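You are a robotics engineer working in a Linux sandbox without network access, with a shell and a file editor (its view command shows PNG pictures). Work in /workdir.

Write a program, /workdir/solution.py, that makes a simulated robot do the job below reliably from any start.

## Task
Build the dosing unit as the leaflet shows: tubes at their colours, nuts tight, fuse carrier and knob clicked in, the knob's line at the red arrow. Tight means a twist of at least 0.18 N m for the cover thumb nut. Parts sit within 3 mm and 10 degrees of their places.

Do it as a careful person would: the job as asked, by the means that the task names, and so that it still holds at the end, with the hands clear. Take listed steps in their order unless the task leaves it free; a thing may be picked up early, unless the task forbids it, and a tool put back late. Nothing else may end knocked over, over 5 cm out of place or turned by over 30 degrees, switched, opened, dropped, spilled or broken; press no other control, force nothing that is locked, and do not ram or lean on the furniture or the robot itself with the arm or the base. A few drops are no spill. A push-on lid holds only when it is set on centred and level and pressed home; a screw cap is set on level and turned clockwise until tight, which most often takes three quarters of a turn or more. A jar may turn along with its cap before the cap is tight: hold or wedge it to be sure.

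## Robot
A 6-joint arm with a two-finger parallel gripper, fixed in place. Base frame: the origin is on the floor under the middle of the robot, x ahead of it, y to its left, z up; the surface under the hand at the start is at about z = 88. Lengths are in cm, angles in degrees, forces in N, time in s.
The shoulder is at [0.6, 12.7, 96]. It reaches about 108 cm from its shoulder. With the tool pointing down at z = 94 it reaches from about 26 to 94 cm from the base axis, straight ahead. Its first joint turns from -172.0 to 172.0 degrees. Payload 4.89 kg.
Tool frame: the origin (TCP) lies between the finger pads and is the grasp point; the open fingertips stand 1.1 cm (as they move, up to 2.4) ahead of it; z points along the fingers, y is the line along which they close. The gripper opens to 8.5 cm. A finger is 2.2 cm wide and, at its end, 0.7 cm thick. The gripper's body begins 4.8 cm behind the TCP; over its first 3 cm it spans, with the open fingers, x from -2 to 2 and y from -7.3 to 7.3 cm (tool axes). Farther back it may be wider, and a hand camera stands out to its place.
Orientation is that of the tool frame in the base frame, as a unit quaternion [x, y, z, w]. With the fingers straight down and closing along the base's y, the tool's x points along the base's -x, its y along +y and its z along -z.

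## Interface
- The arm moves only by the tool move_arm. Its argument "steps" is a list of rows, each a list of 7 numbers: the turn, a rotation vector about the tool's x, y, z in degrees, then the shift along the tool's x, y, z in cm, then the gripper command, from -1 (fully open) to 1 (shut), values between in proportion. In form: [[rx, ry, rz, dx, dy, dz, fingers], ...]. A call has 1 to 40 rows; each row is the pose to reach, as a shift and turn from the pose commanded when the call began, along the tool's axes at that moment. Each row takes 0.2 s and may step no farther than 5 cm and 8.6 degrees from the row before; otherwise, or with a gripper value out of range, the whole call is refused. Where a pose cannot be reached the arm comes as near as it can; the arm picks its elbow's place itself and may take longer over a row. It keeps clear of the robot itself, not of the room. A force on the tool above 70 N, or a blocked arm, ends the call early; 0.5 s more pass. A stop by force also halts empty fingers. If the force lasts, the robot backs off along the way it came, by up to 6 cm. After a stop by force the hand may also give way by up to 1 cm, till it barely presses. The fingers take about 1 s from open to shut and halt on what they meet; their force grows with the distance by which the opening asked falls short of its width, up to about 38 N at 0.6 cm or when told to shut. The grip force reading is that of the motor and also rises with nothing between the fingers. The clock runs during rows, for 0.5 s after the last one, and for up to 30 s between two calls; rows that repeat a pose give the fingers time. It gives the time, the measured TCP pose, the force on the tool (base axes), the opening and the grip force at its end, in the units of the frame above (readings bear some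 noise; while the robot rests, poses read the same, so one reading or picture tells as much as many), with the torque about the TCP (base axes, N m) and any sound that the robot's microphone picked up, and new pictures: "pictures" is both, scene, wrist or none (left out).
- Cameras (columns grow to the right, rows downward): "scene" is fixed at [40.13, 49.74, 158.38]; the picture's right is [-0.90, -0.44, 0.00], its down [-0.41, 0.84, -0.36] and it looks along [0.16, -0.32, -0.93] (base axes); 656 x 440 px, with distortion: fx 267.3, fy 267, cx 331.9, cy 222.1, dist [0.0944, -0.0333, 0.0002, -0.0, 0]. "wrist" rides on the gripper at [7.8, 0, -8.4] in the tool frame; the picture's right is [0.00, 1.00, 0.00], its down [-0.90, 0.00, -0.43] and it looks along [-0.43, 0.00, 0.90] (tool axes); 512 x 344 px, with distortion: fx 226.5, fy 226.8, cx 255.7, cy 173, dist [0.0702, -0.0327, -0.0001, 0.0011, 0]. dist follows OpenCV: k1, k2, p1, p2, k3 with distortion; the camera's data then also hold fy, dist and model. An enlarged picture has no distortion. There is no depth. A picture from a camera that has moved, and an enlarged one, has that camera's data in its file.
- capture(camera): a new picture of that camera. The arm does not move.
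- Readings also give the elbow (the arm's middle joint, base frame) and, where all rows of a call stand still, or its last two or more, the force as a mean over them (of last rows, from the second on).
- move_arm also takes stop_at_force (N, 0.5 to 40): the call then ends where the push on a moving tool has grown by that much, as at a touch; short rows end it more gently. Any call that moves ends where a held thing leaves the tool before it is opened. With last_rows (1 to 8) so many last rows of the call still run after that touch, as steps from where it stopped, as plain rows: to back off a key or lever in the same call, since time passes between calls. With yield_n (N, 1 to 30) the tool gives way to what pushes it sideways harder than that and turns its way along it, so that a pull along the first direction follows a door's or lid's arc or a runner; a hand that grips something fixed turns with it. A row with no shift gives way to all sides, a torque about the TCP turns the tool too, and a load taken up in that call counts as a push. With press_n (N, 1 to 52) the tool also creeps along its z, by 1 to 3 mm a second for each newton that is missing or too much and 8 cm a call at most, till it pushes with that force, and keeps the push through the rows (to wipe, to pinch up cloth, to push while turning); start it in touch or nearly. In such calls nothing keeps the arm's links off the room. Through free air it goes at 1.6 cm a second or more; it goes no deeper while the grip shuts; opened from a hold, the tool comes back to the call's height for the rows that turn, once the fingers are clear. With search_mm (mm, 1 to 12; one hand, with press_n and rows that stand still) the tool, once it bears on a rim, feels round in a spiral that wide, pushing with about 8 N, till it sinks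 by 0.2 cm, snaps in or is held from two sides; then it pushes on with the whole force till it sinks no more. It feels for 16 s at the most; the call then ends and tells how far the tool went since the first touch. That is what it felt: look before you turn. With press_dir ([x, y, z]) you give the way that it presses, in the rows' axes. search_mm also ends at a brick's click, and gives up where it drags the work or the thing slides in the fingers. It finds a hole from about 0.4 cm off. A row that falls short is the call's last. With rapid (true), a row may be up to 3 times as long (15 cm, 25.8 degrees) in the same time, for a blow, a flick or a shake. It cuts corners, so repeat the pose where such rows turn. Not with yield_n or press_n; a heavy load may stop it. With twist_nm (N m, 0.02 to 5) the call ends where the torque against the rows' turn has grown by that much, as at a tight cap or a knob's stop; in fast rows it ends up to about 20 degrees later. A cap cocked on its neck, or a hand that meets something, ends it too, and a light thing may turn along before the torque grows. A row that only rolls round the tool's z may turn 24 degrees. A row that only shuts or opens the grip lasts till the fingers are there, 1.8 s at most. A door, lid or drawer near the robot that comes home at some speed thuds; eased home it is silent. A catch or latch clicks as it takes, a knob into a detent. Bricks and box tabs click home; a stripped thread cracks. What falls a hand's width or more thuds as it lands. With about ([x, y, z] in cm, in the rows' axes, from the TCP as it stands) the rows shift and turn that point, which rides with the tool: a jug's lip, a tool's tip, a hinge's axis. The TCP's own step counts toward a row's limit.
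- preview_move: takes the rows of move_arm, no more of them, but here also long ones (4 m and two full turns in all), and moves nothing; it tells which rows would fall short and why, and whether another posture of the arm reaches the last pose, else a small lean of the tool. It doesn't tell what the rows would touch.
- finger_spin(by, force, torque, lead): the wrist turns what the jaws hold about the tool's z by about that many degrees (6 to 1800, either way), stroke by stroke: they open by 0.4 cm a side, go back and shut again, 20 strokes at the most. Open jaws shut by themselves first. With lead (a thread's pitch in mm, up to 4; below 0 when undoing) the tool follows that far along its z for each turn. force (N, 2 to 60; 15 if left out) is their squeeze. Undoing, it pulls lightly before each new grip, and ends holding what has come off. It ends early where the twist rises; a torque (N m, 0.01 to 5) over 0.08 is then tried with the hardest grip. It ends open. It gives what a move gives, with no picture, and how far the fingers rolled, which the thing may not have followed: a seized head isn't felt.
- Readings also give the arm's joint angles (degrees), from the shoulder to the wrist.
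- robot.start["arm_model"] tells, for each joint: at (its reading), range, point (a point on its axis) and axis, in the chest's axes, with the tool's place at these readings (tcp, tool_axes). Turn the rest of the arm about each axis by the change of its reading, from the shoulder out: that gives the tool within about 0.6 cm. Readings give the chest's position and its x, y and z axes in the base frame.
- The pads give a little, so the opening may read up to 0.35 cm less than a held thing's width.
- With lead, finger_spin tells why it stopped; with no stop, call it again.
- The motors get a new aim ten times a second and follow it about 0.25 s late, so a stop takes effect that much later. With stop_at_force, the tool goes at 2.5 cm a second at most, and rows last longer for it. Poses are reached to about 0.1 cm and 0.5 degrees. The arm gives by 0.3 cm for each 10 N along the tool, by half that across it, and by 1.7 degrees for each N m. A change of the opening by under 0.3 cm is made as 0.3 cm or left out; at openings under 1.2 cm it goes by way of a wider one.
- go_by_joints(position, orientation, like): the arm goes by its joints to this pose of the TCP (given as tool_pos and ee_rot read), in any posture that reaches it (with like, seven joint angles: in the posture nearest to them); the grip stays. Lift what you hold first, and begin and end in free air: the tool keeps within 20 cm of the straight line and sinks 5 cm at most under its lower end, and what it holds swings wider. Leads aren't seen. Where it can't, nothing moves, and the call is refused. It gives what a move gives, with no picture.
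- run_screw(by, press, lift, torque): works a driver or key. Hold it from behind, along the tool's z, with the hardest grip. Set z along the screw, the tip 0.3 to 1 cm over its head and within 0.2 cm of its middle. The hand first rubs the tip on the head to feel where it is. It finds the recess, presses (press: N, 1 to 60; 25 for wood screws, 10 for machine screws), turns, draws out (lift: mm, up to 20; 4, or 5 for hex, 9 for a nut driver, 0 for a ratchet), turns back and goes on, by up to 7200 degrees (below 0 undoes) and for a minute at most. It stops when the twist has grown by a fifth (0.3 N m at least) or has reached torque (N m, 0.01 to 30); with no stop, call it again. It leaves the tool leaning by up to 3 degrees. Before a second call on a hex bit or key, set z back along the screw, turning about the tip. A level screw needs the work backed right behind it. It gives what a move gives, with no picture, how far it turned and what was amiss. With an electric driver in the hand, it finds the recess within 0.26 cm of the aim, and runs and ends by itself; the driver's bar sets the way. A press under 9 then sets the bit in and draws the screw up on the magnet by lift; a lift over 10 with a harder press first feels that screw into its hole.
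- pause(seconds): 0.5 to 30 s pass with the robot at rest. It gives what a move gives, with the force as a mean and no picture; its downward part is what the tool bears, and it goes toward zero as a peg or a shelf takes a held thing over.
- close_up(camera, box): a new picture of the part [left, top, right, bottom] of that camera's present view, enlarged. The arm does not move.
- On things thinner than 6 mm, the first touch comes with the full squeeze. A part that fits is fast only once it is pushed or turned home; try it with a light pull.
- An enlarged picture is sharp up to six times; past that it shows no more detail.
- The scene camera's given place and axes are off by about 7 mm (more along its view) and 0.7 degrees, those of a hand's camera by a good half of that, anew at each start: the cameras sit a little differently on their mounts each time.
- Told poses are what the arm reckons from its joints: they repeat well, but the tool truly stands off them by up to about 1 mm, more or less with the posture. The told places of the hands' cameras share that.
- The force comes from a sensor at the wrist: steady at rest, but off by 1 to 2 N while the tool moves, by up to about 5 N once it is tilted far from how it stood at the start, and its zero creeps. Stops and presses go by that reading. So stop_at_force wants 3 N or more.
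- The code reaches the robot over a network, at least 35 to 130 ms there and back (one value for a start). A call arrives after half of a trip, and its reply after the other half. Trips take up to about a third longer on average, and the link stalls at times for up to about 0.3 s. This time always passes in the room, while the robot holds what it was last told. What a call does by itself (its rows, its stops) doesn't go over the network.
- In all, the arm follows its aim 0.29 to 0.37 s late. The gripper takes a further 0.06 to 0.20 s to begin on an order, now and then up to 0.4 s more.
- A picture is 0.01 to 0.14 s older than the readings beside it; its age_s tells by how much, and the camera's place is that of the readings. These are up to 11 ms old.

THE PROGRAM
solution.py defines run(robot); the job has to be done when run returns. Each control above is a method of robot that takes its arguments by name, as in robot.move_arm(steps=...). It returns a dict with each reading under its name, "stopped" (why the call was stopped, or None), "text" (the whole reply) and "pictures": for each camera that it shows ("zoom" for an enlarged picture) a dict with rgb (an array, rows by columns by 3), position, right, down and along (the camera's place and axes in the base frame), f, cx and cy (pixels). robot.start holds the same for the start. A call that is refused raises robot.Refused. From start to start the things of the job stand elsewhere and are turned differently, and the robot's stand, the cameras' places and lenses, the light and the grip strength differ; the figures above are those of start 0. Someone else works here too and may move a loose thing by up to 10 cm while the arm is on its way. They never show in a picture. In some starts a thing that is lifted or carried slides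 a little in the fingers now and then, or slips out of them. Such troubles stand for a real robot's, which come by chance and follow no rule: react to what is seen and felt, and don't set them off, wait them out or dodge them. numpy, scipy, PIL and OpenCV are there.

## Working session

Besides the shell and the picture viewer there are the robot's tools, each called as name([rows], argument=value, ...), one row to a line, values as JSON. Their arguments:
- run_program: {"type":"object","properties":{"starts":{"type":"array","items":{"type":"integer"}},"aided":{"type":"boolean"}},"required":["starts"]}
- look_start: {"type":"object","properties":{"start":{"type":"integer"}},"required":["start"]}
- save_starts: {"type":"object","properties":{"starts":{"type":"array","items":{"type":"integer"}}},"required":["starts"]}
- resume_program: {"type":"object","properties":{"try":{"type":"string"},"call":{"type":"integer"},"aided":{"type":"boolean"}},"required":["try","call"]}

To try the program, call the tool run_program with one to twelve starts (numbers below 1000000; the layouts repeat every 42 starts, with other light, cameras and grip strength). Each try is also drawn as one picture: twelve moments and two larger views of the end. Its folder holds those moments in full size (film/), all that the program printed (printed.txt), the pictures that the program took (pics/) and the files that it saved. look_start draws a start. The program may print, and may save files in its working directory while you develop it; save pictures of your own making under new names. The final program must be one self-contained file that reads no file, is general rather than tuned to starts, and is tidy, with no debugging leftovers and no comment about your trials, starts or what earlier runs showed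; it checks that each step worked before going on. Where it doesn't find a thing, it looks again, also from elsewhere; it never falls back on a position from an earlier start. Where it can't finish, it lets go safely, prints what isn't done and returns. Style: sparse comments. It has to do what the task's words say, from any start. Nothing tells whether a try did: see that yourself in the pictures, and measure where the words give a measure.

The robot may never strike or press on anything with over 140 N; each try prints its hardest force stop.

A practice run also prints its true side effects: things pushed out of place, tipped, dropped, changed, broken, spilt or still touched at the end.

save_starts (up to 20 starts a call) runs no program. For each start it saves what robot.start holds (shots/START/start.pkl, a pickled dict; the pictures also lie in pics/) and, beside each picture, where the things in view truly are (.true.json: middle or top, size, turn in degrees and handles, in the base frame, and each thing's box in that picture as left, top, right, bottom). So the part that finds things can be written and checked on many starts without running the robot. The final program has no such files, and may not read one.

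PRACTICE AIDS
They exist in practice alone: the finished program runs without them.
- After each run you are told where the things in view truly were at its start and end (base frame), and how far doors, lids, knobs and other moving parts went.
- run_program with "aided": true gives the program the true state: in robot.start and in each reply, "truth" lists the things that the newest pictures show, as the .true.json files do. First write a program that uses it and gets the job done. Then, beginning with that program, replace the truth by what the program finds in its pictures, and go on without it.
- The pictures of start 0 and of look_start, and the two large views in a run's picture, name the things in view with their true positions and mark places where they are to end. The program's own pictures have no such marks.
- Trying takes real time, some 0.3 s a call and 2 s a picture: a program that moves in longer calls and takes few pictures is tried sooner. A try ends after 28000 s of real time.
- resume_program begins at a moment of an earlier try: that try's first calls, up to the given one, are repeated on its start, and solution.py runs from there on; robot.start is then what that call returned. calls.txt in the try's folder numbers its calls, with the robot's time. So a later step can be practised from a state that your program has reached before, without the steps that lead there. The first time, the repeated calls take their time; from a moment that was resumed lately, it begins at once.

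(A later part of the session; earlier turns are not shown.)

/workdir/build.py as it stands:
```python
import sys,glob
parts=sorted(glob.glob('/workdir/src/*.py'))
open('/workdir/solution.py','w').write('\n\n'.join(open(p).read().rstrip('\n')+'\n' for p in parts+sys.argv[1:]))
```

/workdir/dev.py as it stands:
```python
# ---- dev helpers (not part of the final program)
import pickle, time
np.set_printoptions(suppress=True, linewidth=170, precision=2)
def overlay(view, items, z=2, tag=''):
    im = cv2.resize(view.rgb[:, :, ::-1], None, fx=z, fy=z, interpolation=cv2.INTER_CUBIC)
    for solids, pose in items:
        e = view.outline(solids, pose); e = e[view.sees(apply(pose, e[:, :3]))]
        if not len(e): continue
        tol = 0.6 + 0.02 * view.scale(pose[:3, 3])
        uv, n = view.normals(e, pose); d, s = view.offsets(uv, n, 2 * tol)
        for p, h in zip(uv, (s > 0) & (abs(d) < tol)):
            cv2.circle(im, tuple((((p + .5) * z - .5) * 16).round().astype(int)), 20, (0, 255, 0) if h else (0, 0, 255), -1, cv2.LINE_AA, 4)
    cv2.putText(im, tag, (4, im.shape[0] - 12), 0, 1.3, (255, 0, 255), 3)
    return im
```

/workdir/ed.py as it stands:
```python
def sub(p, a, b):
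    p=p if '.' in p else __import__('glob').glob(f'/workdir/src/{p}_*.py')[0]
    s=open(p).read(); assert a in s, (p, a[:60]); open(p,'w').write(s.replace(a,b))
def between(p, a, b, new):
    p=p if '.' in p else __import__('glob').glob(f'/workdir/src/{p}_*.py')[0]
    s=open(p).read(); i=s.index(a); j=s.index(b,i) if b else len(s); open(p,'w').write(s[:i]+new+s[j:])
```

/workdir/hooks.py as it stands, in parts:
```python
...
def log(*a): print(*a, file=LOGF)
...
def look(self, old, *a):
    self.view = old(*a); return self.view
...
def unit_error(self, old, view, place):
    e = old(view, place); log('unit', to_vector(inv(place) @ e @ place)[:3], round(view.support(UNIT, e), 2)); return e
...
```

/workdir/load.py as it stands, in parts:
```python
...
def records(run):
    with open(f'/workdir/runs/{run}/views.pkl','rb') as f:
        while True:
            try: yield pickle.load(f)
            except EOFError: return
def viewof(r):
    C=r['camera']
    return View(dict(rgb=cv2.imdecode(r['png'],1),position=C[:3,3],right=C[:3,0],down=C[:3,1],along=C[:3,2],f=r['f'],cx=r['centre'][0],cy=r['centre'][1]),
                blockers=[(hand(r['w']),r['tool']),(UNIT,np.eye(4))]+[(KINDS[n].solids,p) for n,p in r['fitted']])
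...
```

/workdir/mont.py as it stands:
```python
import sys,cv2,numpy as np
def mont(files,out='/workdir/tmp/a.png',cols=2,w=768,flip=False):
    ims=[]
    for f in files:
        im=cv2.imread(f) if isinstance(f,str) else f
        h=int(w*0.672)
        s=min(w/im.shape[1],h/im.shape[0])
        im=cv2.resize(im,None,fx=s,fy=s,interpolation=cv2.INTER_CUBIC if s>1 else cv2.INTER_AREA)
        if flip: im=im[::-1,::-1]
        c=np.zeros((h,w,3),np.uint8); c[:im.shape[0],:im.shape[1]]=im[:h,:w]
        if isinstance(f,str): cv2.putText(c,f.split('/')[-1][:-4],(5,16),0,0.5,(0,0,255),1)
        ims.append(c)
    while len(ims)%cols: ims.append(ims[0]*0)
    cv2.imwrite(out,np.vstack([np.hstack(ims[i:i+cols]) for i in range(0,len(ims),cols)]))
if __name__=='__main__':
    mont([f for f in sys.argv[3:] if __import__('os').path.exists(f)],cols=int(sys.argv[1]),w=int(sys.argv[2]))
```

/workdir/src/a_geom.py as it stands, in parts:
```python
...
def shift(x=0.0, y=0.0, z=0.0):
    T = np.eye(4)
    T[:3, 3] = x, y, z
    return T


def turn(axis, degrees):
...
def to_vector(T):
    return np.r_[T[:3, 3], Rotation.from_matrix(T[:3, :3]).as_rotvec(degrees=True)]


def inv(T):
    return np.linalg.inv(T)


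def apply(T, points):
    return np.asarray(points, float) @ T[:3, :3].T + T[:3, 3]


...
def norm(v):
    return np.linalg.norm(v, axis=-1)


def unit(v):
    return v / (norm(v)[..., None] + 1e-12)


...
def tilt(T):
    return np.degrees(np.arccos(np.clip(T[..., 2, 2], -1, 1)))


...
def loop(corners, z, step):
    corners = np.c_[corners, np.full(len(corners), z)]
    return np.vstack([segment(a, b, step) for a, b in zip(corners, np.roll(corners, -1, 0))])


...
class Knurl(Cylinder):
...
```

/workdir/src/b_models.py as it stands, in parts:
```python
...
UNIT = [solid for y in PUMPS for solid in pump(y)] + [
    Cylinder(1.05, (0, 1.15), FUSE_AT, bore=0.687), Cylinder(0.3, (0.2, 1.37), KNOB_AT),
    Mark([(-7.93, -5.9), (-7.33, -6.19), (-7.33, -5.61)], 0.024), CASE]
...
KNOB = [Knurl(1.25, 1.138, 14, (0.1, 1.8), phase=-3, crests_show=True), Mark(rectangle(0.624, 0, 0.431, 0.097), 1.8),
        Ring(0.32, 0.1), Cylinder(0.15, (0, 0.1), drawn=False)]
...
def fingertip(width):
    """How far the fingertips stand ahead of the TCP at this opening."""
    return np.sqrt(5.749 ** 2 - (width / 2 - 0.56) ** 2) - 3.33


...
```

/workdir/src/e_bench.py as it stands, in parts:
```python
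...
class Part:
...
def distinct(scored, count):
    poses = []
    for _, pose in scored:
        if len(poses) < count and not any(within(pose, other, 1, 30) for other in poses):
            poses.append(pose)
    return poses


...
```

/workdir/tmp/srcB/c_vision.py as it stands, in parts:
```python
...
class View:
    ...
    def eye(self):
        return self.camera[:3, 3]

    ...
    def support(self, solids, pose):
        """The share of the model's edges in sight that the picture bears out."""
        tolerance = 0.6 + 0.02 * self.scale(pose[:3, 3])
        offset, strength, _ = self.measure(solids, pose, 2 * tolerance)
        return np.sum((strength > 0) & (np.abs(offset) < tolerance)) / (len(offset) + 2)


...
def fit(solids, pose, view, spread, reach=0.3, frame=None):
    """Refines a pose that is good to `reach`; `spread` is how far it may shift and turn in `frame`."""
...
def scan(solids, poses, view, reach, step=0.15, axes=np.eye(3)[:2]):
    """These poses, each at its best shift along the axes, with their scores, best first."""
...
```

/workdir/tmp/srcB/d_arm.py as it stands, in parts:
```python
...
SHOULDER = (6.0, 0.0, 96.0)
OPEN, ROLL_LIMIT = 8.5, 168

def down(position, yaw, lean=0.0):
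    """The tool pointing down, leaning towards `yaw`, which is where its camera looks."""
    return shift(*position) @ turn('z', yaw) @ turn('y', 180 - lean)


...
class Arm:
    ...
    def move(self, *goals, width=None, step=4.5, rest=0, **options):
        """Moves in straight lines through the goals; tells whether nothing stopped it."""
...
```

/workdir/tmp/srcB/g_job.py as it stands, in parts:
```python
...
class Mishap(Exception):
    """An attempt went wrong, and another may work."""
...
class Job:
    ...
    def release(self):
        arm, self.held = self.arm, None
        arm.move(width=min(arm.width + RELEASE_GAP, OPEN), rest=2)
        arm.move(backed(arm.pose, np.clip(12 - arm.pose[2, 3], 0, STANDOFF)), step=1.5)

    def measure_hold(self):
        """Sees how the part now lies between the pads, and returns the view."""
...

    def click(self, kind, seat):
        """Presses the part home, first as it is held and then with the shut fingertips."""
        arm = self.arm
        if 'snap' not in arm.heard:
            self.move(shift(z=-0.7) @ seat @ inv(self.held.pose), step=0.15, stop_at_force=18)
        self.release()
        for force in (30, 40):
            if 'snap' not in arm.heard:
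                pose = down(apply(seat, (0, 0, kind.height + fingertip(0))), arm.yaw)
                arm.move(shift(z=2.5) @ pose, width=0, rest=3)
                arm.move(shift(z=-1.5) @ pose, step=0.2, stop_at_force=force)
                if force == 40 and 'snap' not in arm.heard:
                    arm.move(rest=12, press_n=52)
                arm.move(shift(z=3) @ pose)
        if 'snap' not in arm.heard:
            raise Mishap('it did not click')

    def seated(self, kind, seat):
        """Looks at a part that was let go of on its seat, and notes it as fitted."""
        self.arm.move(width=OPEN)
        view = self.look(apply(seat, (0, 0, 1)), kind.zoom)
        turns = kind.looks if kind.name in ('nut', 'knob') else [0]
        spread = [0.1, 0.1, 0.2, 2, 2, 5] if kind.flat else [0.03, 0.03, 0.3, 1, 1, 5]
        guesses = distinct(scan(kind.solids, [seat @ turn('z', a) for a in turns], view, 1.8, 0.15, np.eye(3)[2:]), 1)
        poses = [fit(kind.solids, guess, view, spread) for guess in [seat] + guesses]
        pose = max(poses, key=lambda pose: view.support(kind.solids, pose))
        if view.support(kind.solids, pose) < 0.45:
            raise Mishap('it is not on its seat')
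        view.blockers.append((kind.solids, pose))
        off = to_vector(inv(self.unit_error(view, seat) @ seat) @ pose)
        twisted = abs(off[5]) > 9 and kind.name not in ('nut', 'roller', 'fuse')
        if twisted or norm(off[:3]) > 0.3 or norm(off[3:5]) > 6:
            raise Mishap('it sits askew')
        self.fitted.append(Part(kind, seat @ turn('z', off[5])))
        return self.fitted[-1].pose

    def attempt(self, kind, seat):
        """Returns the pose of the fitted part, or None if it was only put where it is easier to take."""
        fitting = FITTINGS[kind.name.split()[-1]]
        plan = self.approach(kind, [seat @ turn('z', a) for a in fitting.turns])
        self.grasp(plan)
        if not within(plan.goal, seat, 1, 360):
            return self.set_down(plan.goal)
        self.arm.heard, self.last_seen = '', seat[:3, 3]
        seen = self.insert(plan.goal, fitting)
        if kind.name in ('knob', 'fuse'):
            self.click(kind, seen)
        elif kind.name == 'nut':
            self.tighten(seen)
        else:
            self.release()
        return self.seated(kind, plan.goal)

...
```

```bash
cd /workdir && grep -h "^seated.*\(knob\|fuse\)" runs/0{25,26,27,28,29,30,31,34}_*/log.txt 2>/dev/null | awk '{print $3,$NF}' | sort | awk '{printf "%s:%s ", $1,$2}'; echo; cat > tmp/e1.py <<'EOF'
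exec(open('/workdir/ed.py').read())
between('g', "    def click(self, kind, seat):", "    def attempt(self", '''    def click(self, kind, seat):
        """Presses the part home, first as it is held and then with the shut fingertips."""
        arm = self.arm
        if 'snap' not in arm.heard:
            self.move(shift(z=-0.7) @ seat @ inv(self.held.pose), step=0.15, stop_at_force=18)
        self.release()
        for force in (30, 40):
            if 'snap' not in arm.heard:
                self.find_on_seat(kind, seat)
                pose = down(apply(seat, (0, 0, kind.height + fingertip(0))), arm.yaw)
                arm.move(shift(z=2.5) @ pose, width=0, rest=6)
                arm.move(shift(z=-GIVE * force) @ pose, step=0.15, rest=2, stop_at_force=force)
                if force == 40 and 'snap' not in arm.heard:
                    arm.move(rest=12, press_n=52)
                arm.move(shift(z=4) @ pose)
        if 'snap' not in arm.heard:
            raise Mishap('it did not click')

    def find_on_seat(self, kind, seat):
        """Looks at a part that was let go of on its seat, and returns how far it is shifted and turned from it."""
        self.arm.move(width=OPEN)
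        view = self.look(apply(seat, (0, 0, 1)), kind.zoom)
        turns = kind.looks if kind.name in ('nut', 'knob') else [0]
        spread = [0.1, 0.1, 0.2, 2, 2, 5] if kind.flat else [0.03, 0.03, 0.3, 1, 1, 5]
        guesses = distinct(scan(kind.solids, [seat @ turn('z', a) for a in turns], view, 1.8, 0.15, np.eye(3)[2:]), 1)
        poses = [fit(kind.solids, guess, view, spread) for guess in [seat] + guesses]
        pose = max(poses, key=lambda pose: view.support(kind.solids, pose))
        if view.support(kind.solids, pose) < 0.45:
            raise Mishap('it is not on its seat')
        view.blockers.append((kind.solids, pose))
        return to_vector(inv(self.unit_error(view, seat) @ seat) @ pose)

    def seated(self, kind, seat):
        """Checks that the part sits as it should, and notes it as fitted."""
        off = self.find_on_seat(kind, seat)
        twisted = abs(off[5]) > 9 and kind.name not in ('nut', 'roller', 'fuse')
        if twisted or norm(off[:3]) > 0.3 or norm(off[3:5]) > 6:
            raise Mishap('it sits askew')
        self.fitted.append(Part(kind, seat @ turn('z', off[5])))
        return self.fitted[-1].pose

''')
sub('d', "OPEN, ROLL_LIMIT = 8.5, 168", "OPEN, ROLL_LIMIT, GIVE = 8.5, 168, 0.03")
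EOF
python3 tmp/e1.py; sed -i "s/^RESUME = .*/RESUME = ('034_start514', 502)/" hooks.py; ls -la runs/034_start514/views.pkl; grep -n "=====" runs/034_start514/log.txt | tail -3; python3 build.py dev.py hooks.py
```

```text
fuse:0.87 fuse:0.87 fuse:0.87 fuse:0.88 fuse:0.9 fuse:0.9 fuse:0.9 fuse:0.91 fuse:0.91 fuse:0.91 fuse:0.91 fuse:0.91 fuse:0.92 knob:0.88 knob:0.9 knob:0.91 knob:0.92 knob:0.92 knob:0.92 knob:0.93 knob:0.93 knob:0.93 knob:0.94 knob:0.95 knob:0.96 knob:0.96 
-rw-r--r-- 1 agent agent 20719857 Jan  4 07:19 runs/034_start514/views.pkl
509:===== nut [  4.56 -11.8    2.9 ] call 415 real 1554 cpu 67
569:===== knob [-9.4 -5.9  0.2] call 469 real 1969 cpu 69
594:===== fuse [-9.4  5.9  0. ] call 488 real 2058 cpu 72
```

```bash
cd /workdir && sed -i "s/^RESUME = .*/RESUME = None/" hooks.py; cat load.py; cat tmp/t37.py; ls tmp/k521 | head -50; ls -la runs/*/views.pkl | awk '{print $5,$9}' | tail -30
```

```text
import glob,sys
sys.path.insert(0,'/workdir'); sys.path.insert(0,'/workdir/tmp')
for _p in sorted(glob.glob('/workdir/src/*.py'))+['/workdir/dev.py']:
    exec(compile(open(_p).read(),_p,'exec'))
from mont import mont
def undist(p):
    K=np.array([[p['f'],0,p['cx']],[0,p['fy'],p['cy']],[0,0,1]]); K2=K.copy(); K2[1,1]=p['f']
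    return {**p,'rgb':cv2.undistort(p['rgb'],K,np.array(p['dist']),None,K2)}
def true_unit(s):
    from lay2 import frame
    R,o,t,a=frame(s%42)
    return shift(*o,94)@turn('z',a)@shift(-3.55,2.04)
def toolT(e):
    T=shift(*e['p']); T[:3,:3]=Rotation.from_quat(e['q']).as_matrix(); return T
def survey(run):
    L=pickle.load(open(run+'/log.pkl','rb')); info=[e for e in L if 'unit' in e][0]; U,M=info['unit'],info['mount']
    import os; f=run.replace('runs/','tmp/cal_')+'.pkl'
    if os.path.exists(f): U,M=pickle.load(open(f,'rb'))
    es=[e for e in L if e.get('cam')=='wrist' and 'dist' not in e['pic']]
    return U,M,[View(e['pic'],U,M,[(hand(e['w']),inv(U)@toolT(e))]) for e in es],es
def truths(es,U):
    seen={}
    for e in es:
        for t in e['truth'] or []:
            if 'centre' in t: seen[(t['name'],tuple(np.round(t['centre'],0)))]={**t,'u':apply(inv(U),t['centre'])}
    return [t for k,t in sorted(seen.items())]
def getwhite(v,U):
    P=(grid([-10.3,-9.3],[-15,-12,-9,-2,0,2,9,12,15],[0]))
    return np.median(sample(v.smooth,v.project(P[v.sees(P)])[None])[0],0)
def records(run):
    with open(f'/workdir/runs/{run}/views.pkl','rb') as f:
        while True:
            try: yield pickle.load(f)
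            except EOFError: return
def viewof(r):
    C=r['camera']
    return View(dict(rgb=cv2.imdecode(r['png'],1),position=C[:3,3],right=C[:3,0],down=C[:3,1],along=C[:3,2],f=r['f'],cx=r['centre'][0],cy=r['centre'][1]),
                blockers=[(hand(r['w']),r['tool']),(UNIT,np.eye(4))]+[(KINDS[n].solids,p) for n,p in r['fitted']])
import types
ARM=types.SimpleNamespace(shoulder=np.array([-68,5,2.]),origin=np.eye(4))
__name__='x'; exec(open('/workdir/tmp/t33.py').read())
j=pic(2); v0=View(j); 
import pickle
cam=inv(shift(*[0,0,0]))
# tool pose from the told camera pose
R=np.array([[0,1,0],[-0.9026,0,-0.4305],[-0.4305,0,0.9026]]).T; C=np.eye(4); C[:3,:3]=Rotation.from_matrix(R).as_matrix(); C[:3,3]=(7.8,0,-8.4)
ims=[]
for n in (549,551,556,676):
    v=vw(n); tool=v.camera@inv(M)@inv(C); v.blockers=[(hand(2.37),tool)]
    seat=shift(*KNOB_AT,.2); res=[]
    for a in range(-40,41,5):
        for dz in (-.6,0,.6):
            pads=tool@shift(z=fingertip(2.37)-.6); g=pads@turn('y',a)@inv(pads)@shift(z=2+dz)@seat
            for s,p in scan(K.solids,[g@turn('z',b) for b in span(12,4)],v,1.2,.08,pads[:3,:2].T)[:1]:
                p=fit(K.solids,p,v,[.3,.1,.3,1,6,4],.15,pads); res.append((v.support(K.solids,p),p))
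    s,p=max(res,key=lambda r:r[0]); print(n,round(s,2),to_vector(inv(shift(z=2)@seat)@p),'tool lean',round(180-tilt(tool),1),to_vector(inv(tool)@p)[:3])
    ims.append(cv2.resize(overlay(v,[(K.solids,p)],tag=f'{n} {s:.2f}')[:,170:-170],(400,402),interpolation=cv2.INTER_AREA))
cv2.imwrite('tmp/a.png',np.hstack(ims))
002_zoom.json
002_zoom.png
003_zoom.json
003_zoom.png
005_zoom.json
005_zoom.png
008_zoom.json
008_zoom.png
009_zoom.json
009_zoom.png
011_zoom.json
011_zoom.png
012_zoom.json
012_zoom.png
015_zoom.json
015_zoom.png
016_zoom.json
016_zoom.png
018_zoom.json
018_zoom.png
019_zoom.json
019_zoom.png
020_zoom.json
020_zoom.png
023_zoom.json
023_zoom.png
024_zoom.json
024_zoom.png
025_zoom.json
025_zoom.png
026_zoom.json
026_zoom.png
028_zoom.json
028_zoom.png
029_zoom.json
029_zoom.png
542_zoom.json
542_zoom.png
549_zoom.json
549_zoom.png
551_zoom.json
551_zoom.png
556_zoom.json
556_zoom.png
573_zoom.json
573_zoom.png
575_zoom.json
575_zoom.png
576_zoom.json
576_zoom.png
42565074 runs/025_start211/views.pkl
19378391 runs/025_start213/views.pkl
29535267 runs/025_start215/views.pkl
18873102 runs/025_start219/views.pkl
53344393 runs/025_start224/views.pkl
186546962 runs/025_start229/views.pkl
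33516329 runs/025_start235/views.pkl
216014319 runs/025_start240/views.pkl
28602601 runs/026_start253/views.pkl
31333415 runs/026_start260/views.pkl
43293744 runs/026_start266/views.pkl
22047810 runs/026_start271/views.pkl
24511765 runs/026_start277/views.pkl
23321979 runs/026_start282/views.pkl
27315879 runs/028_start340/views.pkl
164262073 runs/028_start345/views.pkl
184713482 runs/028_start350/views.pkl
51769426 runs/028_start355/views.pkl
32675611 runs/028_start360/views.pkl
29625405 runs/028_start365/views.pkl
4019050 runs/029_start345/views.pkl
56428692 runs/030_start370/views.pkl
64491399 runs/030_start375/views.pkl
123791532 runs/030_start380/views.pkl
13935268 runs/030_start385/views.pkl
14073124 runs/030_start390/views.pkl
30175209 runs/030_start395/views.pkl
4506317 runs/031_start380/views.pkl
21292302 runs/034_start507/views.pkl
20719857 runs/034_start514/views.pkl
```

```bash
cd /workdir && cat tmp/t33.py; cat > tmp/t40.py <<'EOF'
exec(open('/workdir/load.py').read())
out=[]
for f in sorted(glob.glob('runs/*/views.pkl')):
    run=f.split('/')[1]
    if int(run[:3])<20: continue
    try:
        for r in records(run):
            if r.get('kind')=='knob' and r['tag'].split('_')[0] in('hold','seat','ex'): r['run']=run; out.append(r)
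    except Exception as e: print(run,e)
print(collections.Counter(r['tag'].split('_')[0] for r in out))
for t in('hold','seat','ex'): pickle.dump([r for r in out if r['tag'].startswith(t)],open(f'tmp/knob_{t}.pkl','wb'))
EOF
timeout 500 python3 tmp/t40.py; ls -la tmp/knob_*.pkl; sed -n 95,177p src/e_bench.py
```

```text
exec(open('/workdir/load.py').read())
import json,os
def pic(n):
    j=json.load(open(f'tmp/k521/{n:03d}_zoom.json')); j['rgb']=cv2.imread(f'tmp/k521/{n:03d}_zoom.png')[:,:,::-1].copy(); return j
if not os.path.exists('tmp/k521/cal.pkl'):
    view=View(pic(5)); guess=spot_unit(view,94)[1]
    guesses=[guess@turn('z',yaw)@shift(z=z) for yaw,z in grid(span(3,1),span(1,0.5))]
    guess=fit(UNIT,scan(UNIT,guesses,view,1.5,.25)[0][1],view,[1,1,1,.5,.5,2],.6)
    white=np.median(view.colours(apply(guess,BARE_CASE)),(0,1))
    guess=shift(*guess[:3,3])@turn('z',heading(guess[:,0]))
    pickle.dump((white,*fit_mount(guess,[View(pic(n)) for n in (8,9,11,12,15,16,18,19)])),open('tmp/k521/cal.pkl','wb'))
white,O,M=pickle.load(open('tmp/k521/cal.pkl','rb'))
F=Finder(white);K=KINDS['knob']
def vw(n): return View(pic(n),O,M,[(UNIT,np.eye(4))])
if __name__=='__main__':
    rel=Relief([],ARM,[]); ims=[]
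    for n in (576,578,580,592,602,612,614,624,646,654,656,643):
        v=vw(n); lead=np.array([-9.3,-7.8,1.2]); t=time.time()
        a=F.examine(K,v,lead,True); b=F.examine_anyhow(K,v,lead,rel,[])
        print(n,f'{a.support:.2f}',a.at,f'{tilt(a.pose):.0f} | {b.support:.2f}',b.at,b.pose[:3,2],f'{time.time()-t:.1f}s')
        p=b if b.support else a
        ims.append(cv2.resize(overlay(v,[p.model],tag=f'{n} {p.support:.2f}'),(440,296),interpolation=cv2.INTER_AREA))
    cv2.imwrite('tmp/a.png',np.vstack([np.hstack(ims[i:i+4]) for i in range(0,12,4)]))
Counter({'ex': 147, 'hold': 41, 'seat': 28})
-rw-r--r-- 1 agent agent 30695533 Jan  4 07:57 tmp/knob_ex.pkl
-rw-r--r-- 1 agent agent  9401317 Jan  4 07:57 tmp/knob_hold.pkl
-rw-r--r-- 1 agent agent  6435564 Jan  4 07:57 tmp/knob_seat.pkl
        points = [point for z in [MAT + rise] + [3] * astray for outlines, least in shapes
                  for point in spot_outlines(view, outlines, z, least) if self.tint(kind, view, point) > share]
        pixels = [view.project(point + (0, 0, kind.middle[2] - rise)) for point in points]
        return [pixel for k, pixel in enumerate(pixels) if all(norm(pixel - other) > 7 for other in pixels[:k])]

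    def examine(self, kind, view, lead, astray):
        """The part resting on a level top that best explains the picture about a lead."""
        pixel, found = view.project(lead), []
        rests = [(kind.upright, kind.looks), (kind.lying, kind.side)] + [(kind.inverted, kind.looks)] * astray
        for floor, (rest, yaws) in itertools.product([MAT, TABLE] + [0] * astray, rests):
            at = view.on_plane(pixel, floor + apply(rest, kind.middle)[2])
            if not len(yaws) or floor not in (ground(at, -1), ground(at, 1)):
                continue
            poses = [shift(*at[:2], floor) @ turn('z', yaw) @ rest for yaw in yaws]
            if kind.flat:
                found += self.fit_flat(kind, view, distinct(scan(kind.solids, poses, view, 1.5, 0.3), 4))
                continue
            for pose in distinct(scan(kind.solids, poses, view, 1.05), 2):
                pose = fit(kind.solids, pose, view, [0.3, 0.3, 0.02, 0.1, 0.1, 10], frame=pose @ inv(rest))
                if floor in (ground(apply(pose, kind.middle), margin) for margin in (-0.6, 0.6)):
                    found.append(pose)
        return self.likeliest(kind, view, found)

    def examine_anyhow(self, kind, view, lead, relief, guesses):
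        """The same for a part that may lie tilted, upside down or on other things."""
        poses = list(guesses)
        for level in (-np.inf, 5) if kind.flat else [lead[2]]:
            scored = scan_all_turns(kind, view, lead, level)
            poses += [raised(kind, pose, view.eye) for _, pose in scored[:24] if kind.name == 'rotor']
            for low, high in ((0, 25), (25, 120), (120, 180)):
                poses += distinct([found for found in scored if low <= tilt(found[1]) <= high], 3)
        for rest in (kind.upright, kind.inverted) if kind.flat and ground(lead, 3) == 0 else ():
            on_housing = shift(*view.on_plane(view.project(lead), 2.7))
            turned = [on_housing @ turn('z', yaw) @ rest for yaw in kind.looks]
            poses += distinct(scan(kind.solids, turned, view, 4, 0.2), 4)
        for reach in (0.8, 0.5, 0.25) if kind.flat else (0.3, 0.2):
            poses = [fit(kind.solids, pose, view, [0.5, 0.5, 0.5, 8, 8, 8], reach, pose @ shift(*kind.middle))
                     for pose in poses]
        if isinstance(kind.solids[0], Knurl):
            poses += self.fit_on_rim(kind, view, lead, np.median(relief.near[relief.cells(lead + kind.sparse)]))
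        if len(kind.looks) == 1:
            poses = [pose @ turn('z', heading(pose[2]) - 90) for pose in poses]
        clouds, share = apply_each(np.array(poses), kind.sparse), 0.6 if kind.flat else 0.5
        return self.likeliest(kind, view, [pose for pose, points in zip(poses, clouds)
                                           if relief.bears(points) and view.sees(points).mean() > share])

    def likeliest(self, kind, view, poses):
        """A part that is sunk, upside down or seen side on shows fewer of its marks and has to fit better."""
        parts = [Part(kind, np.eye(4), 0)]
        for pose in (pose @ twin for pose in poses for twin in kind.twins):
            part, points = Part(kind, pose, view.support(kind.solids, pose)), apply(pose, kind.sparse)
            side_on = (kind.grey or kind.flat) and abs(unit(view.eye - part.at) @ pose[:3, 2]) < 0.25
            if side_on:
                part.support -= 0.11 * kind.size
            elif tilt(pose) > 120:
                part.support -= 0.04 if kind.flat or kind.name == 'nut' else 0.1
            if kind.name == 'rotor':
                part.support -= np.mean(points[:, 2] < ground(points, -0.6) - 0.4)
            buried = np.any([box.contains(points + (0, 0, 0.4)) for box in (CASE, *EQUIPMENT)], 0).mean()
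            stands_out = kind.count > 1 or kind.flat or self.spill(kind, view, part.at) < 0.15
            if self.tint(kind, view, part.at) > 0.35 and stands_out and buried < 0.25:
                parts.append(part)
        return max(parts, key=lambda part: part.support)

    @staticmethod
    def fit_on_rim(kind, view, lead, floor):
        place = shift(*view.on_plane(view.project(lead), floor + kind.size)[:2], floor)
        poses = [place @ turn('z', yaw) @ kind.lying @ turn('z', roll)
                 for yaw, roll in grid(range(0, 360, 8), (0, 7, 13, 19))]
        return [fit(kind.solids, pose, view, [0.3, 0.3, 0.05, 3, 3, 3], 0.15, pose @ shift(*kind.middle))
                for pose in distinct(scan(kind.solids, poses, view, 1.2, 0.08), 3)]

    @staticmethod
    def fit_flat(kind, view, level):
        poses = []
        for pose in level:
            for rest in [pose] + tippings(kind, pose):
                seen = view.on_plane(view.project(pose[:3, 3]), rest[2, 3])
                poses += [shift(*seen - rest[:3, 3]) @ rest @ turn('z', yaw) for yaw in (-3, 0, 3)]
        poses = distinct(scan(kind.solids, poses, view, 0.6, 0.2), 2) if poses else []
        for reach in (0.5, 0.25):
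            poses = [fit(kind.solids, pose, view, [0.3, 0.3, 0.2, 2, 2, 3], reach) for pose in poses]
        return poses
```

```bash
cd /workdir && cat > tmp/t41.py <<'EOF'
__name__='x'; exec(open('/workdir/tmp/t33.py').read())
A=Knurl.edges
def B(self,eye,step):
    low, high = self.lo[2], self.hi[2]
    steepness, coarse = (eye[2] - (low + high) / 2) / norm(eye), step > 0.15
    out=A(self,eye,step)
    if len(self.crests) and not coarse and abs(steepness)>=.5: out=np.vstack([out,loop(self.corners,low if steepness>0 else high,step)])
    return out
def hold(v,tool,w,before):
    J=Job.__new__(Job); J.fitted=[]; J.held=Part(K,before); b=list(v.blockers)
    J.arm=types.SimpleNamespace(pose=tool,width=w,look=lambda *a:v); J.measure_hold(); v.blockers=b
    return J.held
def d(a,b): return np.r_[apply(a,K.middle)-apply(b,K.middle),to_vector(a@inv(b))[3:]].round(2)
if 'hold' in sys.argv:
  ims=[]
  for r in pickle.load(open('tmp/knob_hold.pkl','rb')):
    v=viewof(r); s=f"{r['run'][:3]}_{r['run'][9:]} {r['n']} {r['tag'][-4:]} t{tilt(r['tool']@r['after']):.0f}"
    for E in(A,B):
        Knurl.edges=E; h=hold(v,r['tool'],r['w'],r['before']); x=d(h.pose,r['before']); s+=f' | {h.support:.2f} x{x[0]:.2f} z{x[2]:.2f} sw{x[4]:.1f} yaw{x[5]:.1f}'
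    x=d(r['after'],r['before']); print(s,f' | was x{x[0]:.2f} z{x[2]:.2f} sw{x[4]:.1f} yaw{x[5]:.1f}')
EOF
export OMP_NUM_THREADS=1 OPENBLAS_NUM_THREADS=1; timeout 550 python3 tmp/t41.py hold
```

```text
020_26 408 0.91 t1 | 0.91 x0.02 z0.00 sw0.7 yaw0.2 | 0.92 x0.02 z0.00 sw0.5 yaw0.2  | was x0.02 z0.00 sw0.7 yaw0.2
021_21 534 0.83 t2 | 0.83 x0.05 z-0.00 sw1.5 yaw0.1 | 0.83 x0.05 z-0.00 sw1.5 yaw0.1  | was x0.05 z-0.00 sw1.5 yaw0.1
022_128 504 0.88 t0 | 0.88 x-0.02 z0.00 sw0.7 yaw0.2 | 0.89 x-0.03 z0.00 sw0.3 yaw0.1  | was x-0.02 z0.00 sw0.7 yaw0.2
022_138 499 0.91 t1 | 0.91 x0.10 z-0.00 sw1.0 yaw0.2 | 0.89 x0.10 z-0.00 sw1.0 yaw0.2  | was x0.10 z-0.00 sw1.0 yaw0.2
022_143 494 0.89 t1 | 0.89 x-0.02 z0.00 sw1.2 yaw-0.3 | 0.85 x-0.04 z0.00 sw0.3 yaw-0.5  | was x-0.02 z0.00 sw1.2 yaw-0.3
022_147 532 0.78 t2 | 0.78 x0.09 z-0.00 sw1.3 yaw-0.7 | 0.78 x0.08 z-0.00 sw1.1 yaw-0.7  | was x0.09 z-0.00 sw1.3 yaw-0.7
022_148 506 0.85 t1 | 0.85 x0.07 z-0.00 sw0.7 yaw-0.0 | 0.87 x0.06 z0.00 sw0.3 yaw-0.1  | was x0.07 z-0.00 sw0.7 yaw-0.0
022_151 517 0.92 t1 | 0.92 x0.01 z0.00 sw0.8 yaw0.1 | 0.91 x0.01 z0.00 sw0.8 yaw0.1  | was x0.01 z0.00 sw0.8 yaw0.1
022_152 508 0.83 t1 | 0.83 x0.03 z-0.00 sw0.6 yaw-0.4 | 0.82 x0.03 z-0.00 sw0.3 yaw-0.4  | was x0.03 z-0.00 sw0.6 yaw-0.4
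022_153 511 0.91 t1 | 0.91 x0.02 z-0.00 sw0.7 yaw0.2 | 0.92 x0.01 z-0.00 sw0.7 yaw0.2  | was x0.02 z-0.00 sw0.7 yaw0.2
023_168 537 0.93 t0 | 0.93 x0.00 z0.00 sw0.4 yaw0.1 | 0.94 x0.00 z0.00 sw0.3 yaw0.1  | was x0.00 z0.00 sw0.4 yaw0.1
023_173 605 0.88 t1 | 0.88 x0.16 z-0.00 sw0.9 yaw0.5 | 0.88 x0.16 z-0.00 sw0.9 yaw0.5  | was x0.16 z-0.00 sw0.9 yaw0.5
023_181 582 0.87 t1 | 0.87 x0.08 z-0.00 sw0.9 yaw-0.0 | 0.87 x0.08 z-0.00 sw0.9 yaw-0.0  | was x0.08 z-0.00 sw0.9 yaw-0.0
023_199 621 0.92 t1 | 0.92 x-0.05 z0.00 sw1.0 yaw0.3 | 0.90 x-0.05 z0.00 sw1.0 yaw0.3  | was x-0.05 z0.00 sw1.0 yaw0.3
023_204 600 0.92 t1 | 0.92 x0.02 z-0.00 sw0.8 yaw0.5 | 0.93 x0.01 z-0.00 sw0.8 yaw0.4  | was x0.02 z-0.00 sw0.8 yaw0.5
023_204 605 0.93 t1 | 0.93 x0.03 z-0.00 sw0.2 yaw-0.1 | 0.94 x0.02 z0.00 sw0.1 yaw-0.1  | was x0.03 z-0.00 sw0.2 yaw-0.1
025_211 798 0.81 t2 | 0.81 x-0.01 z0.00 sw1.5 yaw-0.4 | 0.84 x-0.02 z0.00 sw1.1 yaw-0.5  | was x-0.01 z0.00 sw1.5 yaw-0.4
025_213 444 0.92 t1 | 0.92 x0.01 z0.00 sw1.0 yaw0.3 | 0.91 x0.01 z0.00 sw0.8 yaw0.4  | was x0.01 z0.00 sw1.0 yaw0.3
025_215 448 0.87 t1 | 0.87 x0.03 z0.00 sw1.1 yaw-0.2 | 0.86 x0.02 z0.00 sw1.1 yaw-0.2  | was x0.03 z0.00 sw1.1 yaw-0.2
025_219 398 0.91 t1 | 0.91 x0.09 z-0.00 sw0.9 yaw0.0 | 0.88 x0.09 z-0.00 sw0.9 yaw-0.0  | was x0.09 z-0.00 sw0.9 yaw0.0
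025_219 403 0.91 t0 | 0.91 x-0.00 z-0.00 sw0.2 yaw0.1 | 0.92 x-0.11 z0.12 sw-0.7 yaw0.2  | was x-0.00 z-0.00 sw0.2 yaw0.1
025_224 592 0.82 t180 | 0.85 x-0.09 z-0.00 sw-0.6 yaw-4.1 | 0.85 x-0.08 z-0.00 sw-0.5 yaw-4.1  | was x0.01 z0.00 sw0.3 yaw-4.2
025_224 594 0.78 t180 | 0.87 x-0.11 z-0.00 sw-1.0 yaw0.1 | 0.87 x-0.11 z-0.00 sw-0.9 yaw0.1  | was x-0.02 z0.00 sw0.0 yaw0.1
025_235 422 0.88 t0 | 0.88 x0.00 z0.00 sw-0.1 yaw0.2 | 0.85 x0.00 z0.00 sw-0.1 yaw0.1  | was x0.00 z0.00 sw-0.1 yaw0.2
026_253 430 0.87 t90 | 0.87 x0.00 z-0.00 sw0.1 yaw-0.4 | 0.93 x0.00 z-0.00 sw0.1 yaw-0.2  | was x0.00 z-0.00 sw0.1 yaw-0.4
026_253 444 0.93 t1 | 0.93 x0.03 z-0.00 sw-0.5 yaw-1.0 | 0.93 x0.03 z-0.00 sw-0.2 yaw-1.2  | was x0.03 z-0.00 sw-0.5 yaw-1.0
026_253 459 0.90 t2 | 0.90 x0.08 z-0.00 sw1.4 yaw0.4 | 0.89 x0.08 z-0.00 sw1.3 yaw0.2  | was x0.08 z-0.00 sw1.4 yaw0.4
026_260 564 0.90 t1 | 0.90 x-0.05 z0.00 sw0.3 yaw0.2 | 0.91 x-0.05 z0.00 sw0.3 yaw0.2  | was x-0.05 z0.00 sw0.3 yaw0.2
026_266 635 0.92 t90 | 0.93 x0.12 z-0.18 sw0.1 yaw0.5 | 0.93 x0.12 z-0.18 sw0.1 yaw0.6  | was x0.01 z-0.17 sw0.1 yaw0.5
026_266 649 0.92 t1 | 0.92 x0.04 z-0.00 sw-1.0 yaw-1.1 | 0.91 x-0.03 z0.12 sw0.4 yaw-1.0  | was x0.04 z-0.00 sw-1.0 yaw-1.1
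026_266 664 0.92 t1 | 0.92 x-0.02 z0.00 sw0.8 yaw-0.2 | 0.94 x-0.02 z0.00 sw0.8 yaw-0.1  | was x-0.02 z0.00 sw0.8 yaw-0.2
026_271 439 0.66 t90 | 0.91 x0.57 z-0.73 sw18.4 yaw0.7 | 0.91 x0.57 z-0.73 sw18.4 yaw0.7  | was x-0.00 z-0.02 sw9.9 yaw0.0
026_271 441 0.66 t90 | 0.70 x0.58 z-0.65 sw23.3 yaw0.8 | 0.70 x0.58 z-0.65 sw23.3 yaw0.8  | was x0.03 z0.01 sw-8.8 yaw-0.0
026_271 443 0.67 t90 | 0.92 x0.58 z-0.67 sw17.4 yaw0.7 | 0.92 x0.58 z-0.67 sw17.4 yaw0.7  | was x0.02 z0.00 sw3.7 yaw0.2
026_271 460 0.94 t0 | 0.94 x0.02 z-0.00 sw-0.5 yaw0.1 | 0.93 x0.03 z-0.00 sw-0.1 yaw-0.1  | was x0.02 z-0.00 sw-0.5 yaw0.1
026_271 474 0.86 t2 | 0.86 x0.01 z-0.00 sw1.3 yaw0.5 | 0.86 x0.00 z-0.00 sw1.0 yaw0.4  | was x0.01 z-0.00 sw1.3 yaw0.5
026_277 368 0.95 t1 | 0.95 x-0.20 z0.73 sw-0.9 yaw0.1 | 0.89 x-0.18 z0.71 sw-0.7 yaw0.1  | was x-0.20 z0.73 sw-0.9 yaw0.1
026_277 370 0.91 t1 | 0.91 x0.09 z-0.13 sw1.1 yaw-0.1 | 0.91 x0.11 z-0.15 sw1.2 yaw-0.1  | was x0.09 z-0.13 sw1.1 yaw-0.1
026_282 407 0.92 t1 | 0.92 x-0.02 z0.00 sw1.4 yaw0.1 | 0.88 x-0.02 z0.00 sw1.3 yaw0.0  | was x-0.02 z0.00 sw1.4 yaw0.1
034_507 478 0.87 t1 | 0.87 x0.00 z-0.00 sw1.4 yaw0.5 | 0.90 x-0.11 z0.12 sw0.6 yaw0.4  | was x0.00 z-0.00 sw1.4 yaw0.5
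034_514 478 0.89 t0 | 0.89 x-0.02 z0.00 sw0.5 yaw0.3 | 0.89 x-0.03 z0.00 sw0.5 yaw0.2  | was x-0.02 z0.00 sw0.5 yaw0.3
```

```bash
cd /workdir && cat > tmp/t42.py <<'EOF'
exec(open('/workdir/tmp/t41.py').read())
def model(r,root,lo=.1,hi=1.8): return [Knurl(r,root,14,(lo,hi),phase=-3,crests_show=True),*KNOB[1:]]
H=[(viewof(r),r['tool']@r['before'],r['tool']@shift(z=fingertip(r['w'])-.6),r['tool']@r['after']) for r in pickle.load(open('tmp/knob_hold.pkl','rb')) if tilt(r['tool']@r['after'])<5 and r['run']!='026_start277']
S=[(viewof(r),r['seat'],r['pose']) for r in pickle.load(open('tmp/knob_seat.pkl','rb')) if float(r['tag'][-4:])>.8]
X=[(viewof(r),r['pose']) for r in pickle.load(open('tmp/knob_ex.pkl','rb')) if float(r['tag'][-4:])>.8 and tilt(r['pose'])<5]
X=[x for x in X if norm(x[0].eye-x[1][:3,3])<19]
print(len(H),len(S),len(X))
SS=[]
for v,seat,p in S:
    v.blockers.append((KNOB,p)); e=fit(UNIT,np.eye(4),v,[0.1,0.1,0.01,0.01,0.01,0.03],0.15,seat); v.blockers.pop(); v.blockers=[b for b in v.blockers if b[0] is not KNOB]; SS.append((v,e@seat,p))
for E,par in ((A,(1.25,1.138)),(B,(1.25,1.138)),(B,(1.24,1.13))):
    Knurl.edges=E; m=model(*par); print(E.__name__,par)
    o=[]
    for v,exp,pads,aft in H:
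        p=fit(m,aft,v,[.15,.03,.15,.5,3,3],frame=pads); p=fit(m,p,v,[.15,.03,.15,.5,3,3],.1,frame=pads)
        o.append(np.r_[(inv(pads)@p)[:3,3]-(inv(pads)@exp)[:3,3],d(inv(pads)@p,inv(pads)@exp)[4],v.support(m,p)])
    print(' hold',np.mean(o,0).round(3),np.std(o,0).round(3))
    o=[]
    for v,seat,p in SS:
        p=fit(m,p,v,[.3,.3,.3,3,3,3],.1); ray=unit(p[:3,3]-v.eye); side=unit(np.cross(ray,[0,0,1]))
        o.append([p[2,3]-.2,(p[:2,3]-seat[:2,3])@unit(ray[:2]),np.degrees(p[:2,2]@unit(ray[:2])),v.support(m,p)])
    print(' seat',np.mean(o,0).round(3),np.std(o,0).round(3))
    o=[]
    for v,p0 in X:
        p=fit(m,p0,v,[.3,.3,.3,3,3,3],.1); ray=unit(p[:3,3]-v.eye)
        o.append([p[2,3]-p0[2,3],np.degrees(p[:2,2]@unit(ray[:2])),v.support(m,p)])
    print(' ex',np.median(o,0).round(3),np.std(o,0).round(3))
EOF
export OMP_NUM_THREADS=1 OPENBLAS_NUM_THREADS=1; timeout 550 python3 tmp/t42.py
```

```text
32 28 32
edges (1.25, 1.138)
 hold [-0.04  0.01  0.08  0.32  0.9 ] [0.05 0.04 0.04 0.62 0.04]
 seat [-0.05 -0.04  0.67  0.93] [0.05 0.04 0.39 0.02]
 ex [-0.01  0.59  0.96] [0.02 0.35 0.03]
B (1.25, 1.138)
 hold [-0.03  0.01  0.07  0.38  0.9 ] [0.04 0.04 0.03 0.45 0.04]
 seat [-0.06 -0.03  0.55  0.92] [0.03 0.02 0.3  0.02]
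 ex [-0.03  0.25  0.96] [0.01 0.25 0.03]
B (1.24, 1.13)
 hold [0.01 0.01 0.02 0.28 0.89] [0.04 0.04 0.03 0.47 0.04]
 seat [ 0.03 -0.08  0.45  0.92] [0.03 0.02 0.29 0.02]
 ex [0.05 0.17 0.96] [0.01 0.27 0.03]
```

```bash
cd /workdir && sed -e "s#__name__='x'; exec(open('/workdir/tmp/t33.py').read())#exec(open('/workdir/tmp/t41.py').read()); Knurl.edges=B#" tmp/t37.py > tmp/t43.py; export OMP_NUM_THREADS=1 OPENBLAS_NUM_THREADS=1; timeout 250 python3 tmp/t37.py; timeout 300 python3 tmp/t43.py; sed -n 540,580p runs/033_start521/calls.txt | tr '\n' ';'
```

```text
549 0.87 [ 0.12  0.14  0.12 -0.04 -0.95  0.07] tool lean 0.4 [ 0.04 -0.    2.69]
551 0.86 [ 0.02 -0.1   0.13 -0.66 -0.59 -0.6 ] tool lean 1.0 [ 0.04 -0.    2.69]
556 0.86 [-0.01 -0.2   0.15 -1.33 -0.12 -0.84] tool lean 1.5 [ 0.07 -0.01  2.67]
676 0.87 [ 0.01 -0.08 -0.03 -1.17 -0.36 -0.28] tool lean 0.1 [0.19 0.01 2.84]
549 0.86 [ 0.08  0.04  0.2  -1.12 -0.35  0.1 ] tool lean 0.4 [0.15 0.01 2.61]
551 0.89 [-0.01 -0.19  0.21 -1.45 -0.32 -0.67] tool lean 1.0 [0.14 0.   2.61]
556 0.88 [-0.02 -0.24  0.18 -1.68 -0.01 -0.86] tool lean 1.5 [ 0.12 -0.01  2.63]
676 0.88 [ 0.01 -0.03 -0.07 -0.82 -0.35 -0.4 ] tool lean 0.1 [0.14 0.   2.88]
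540 1084.8 s move_arm;541 1084.9 s close_up;542 1085.1 s close_up;543 1102.3 s move_arm;544 1102.5 s close_up;545 1107.8 s move_arm;546 1109.2 s move_arm;547 1112.5 s move_arm;548 1112.6 s close_up;549 1116.3 s move_arm;550 1116.4 s close_up;551 1116.5 s close_up;552 1121.7 s move_arm;553 1121.8 s close_up;554 1122.0 s close_up;555 1138.7 s move_arm;556 1138.8 s close_up;557 1144.4 s move_arm;558 1145.8 s move_arm;559 1148.6 s move_arm;560 1148.8 s close_up;561 1152.4 s move_arm;562 1152.5 s close_up;563 1152.7 s close_up;564 1169.4 s move_arm;565 1169.5 s close_up;566 1175.0 s move_arm;567 1176.4 s move_arm;568 1179.6 s move_arm;569 1179.8 s close_up;570 1183.3 s move_arm;571 1183.5 s close_up;572 1183.6 s close_up;573 1200.5 s move_arm;574 1200.6 s close_up;575 1206.4 s move_arm;576 1207.8 s move_arm;577 1210.4 s move_arm;578 1210.5 s close_up;579 1214.2 s move_arm;580 1214.3 s close_up;
```

View /workdir/tmp/a.png

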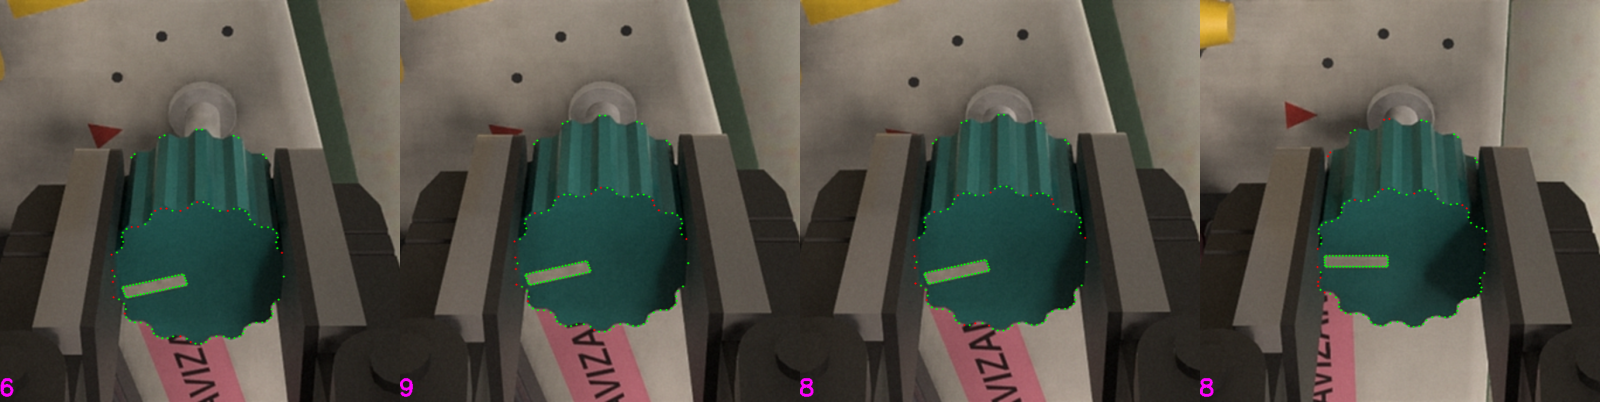

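```bash
cd /workdir && cat > tmp/t44.py <<'EOF'
import glob,collections,numpy as np
D=collections.defaultdict(list)
for f in sorted(glob.glob('runs/0[23]*/log.txt')):
    L=open(f).read().split('\n'); kind=None; ins=False
    for l in L:
        if l.startswith('====='): kind='tube' if 'tube' in l else l.split()[1]
        if l.startswith('hold'): ins=False
        if l.startswith('unit'): ins=True
        if l.startswith('lowered') and ins: D[kind].append(float(l.split()[1]))
for k,v in D.items(): print(k,len(v),sorted(collections.Counter((np.round(np.array(v)*20)/20).tolist()).items()))
EOF
python3 tmp/t44.py
```

```text
rotor 170 [(-0.05, 1), (0.0, 47), (0.05, 116), (0.1, 1), (0.15, 1), (1.6, 1), (1.65, 1), (1.7, 1), (1.9, 1)]
roller 459 [(-0.4, 6), (-0.35, 2), (-0.3, 1), (-0.2, 1), (-0.1, 1), (-0.05, 7), (0.0, 35), (0.05, 188), (0.1, 77), (0.15, 5), (0.2, 1), (0.5, 5), (0.55, 1), (0.65, 2), (0.7, 1), (0.75, 1), (0.85, 3), (0.9, 1), (0.95, 7), (1.0, 5), (1.05, 23), (1.1, 35), (1.15, 7), (1.25, 2), (1.3, 6), (1.35, 6), (1.4, 4), (1.45, 3), (1.5, 5), (1.55, 4), (1.6, 4), (1.65, 7), (1.7, 3)]
tube 143 [(-0.15, 1), (-0.1, 2), (-0.05, 5), (-0.0, 28), (0.05, 51), (0.1, 22), (0.15, 3), (0.2, 3), (0.25, 1), (0.35, 1), (0.45, 2), (0.5, 3), (0.55, 1), (0.6, 1), (0.7, 3), (0.75, 1), (0.8, 1), (0.85, 1), (1.35, 1), (1.4, 1), (1.45, 1), (1.5, 2), (1.55, 1), (1.65, 1), (1.75, 2), (1.85, 1), (1.95, 1), (2.0, 2)]
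cover 120 [(-0.15, 1), (-0.05, 35), (-0.0, 52), (0.05, 22), (0.1, 4), (0.2, 1), (1.15, 1), (1.25, 1), (1.3, 2), (1.35, 1)]
nut 155 [(0.55, 20), (0.6, 85), (0.65, 1), (0.8, 1), (1.1, 3), (1.15, 2), (1.2, 3), (1.5, 25), (1.55, 15)]
knob 79 [(-0.05, 1), (0.0, 1), (0.05, 2), (0.1, 13), (0.15, 18), (0.95, 8), (1.0, 6), (1.05, 6), (1.1, 23), (1.15, 1)]
fuse 70 [(0.45, 2), (0.5, 3), (0.55, 4), (0.6, 12), (0.65, 2), (0.7, 2), (0.75, 5), (0.8, 3), (0.85, 1), (1.15, 19), (1.2, 17)]
```

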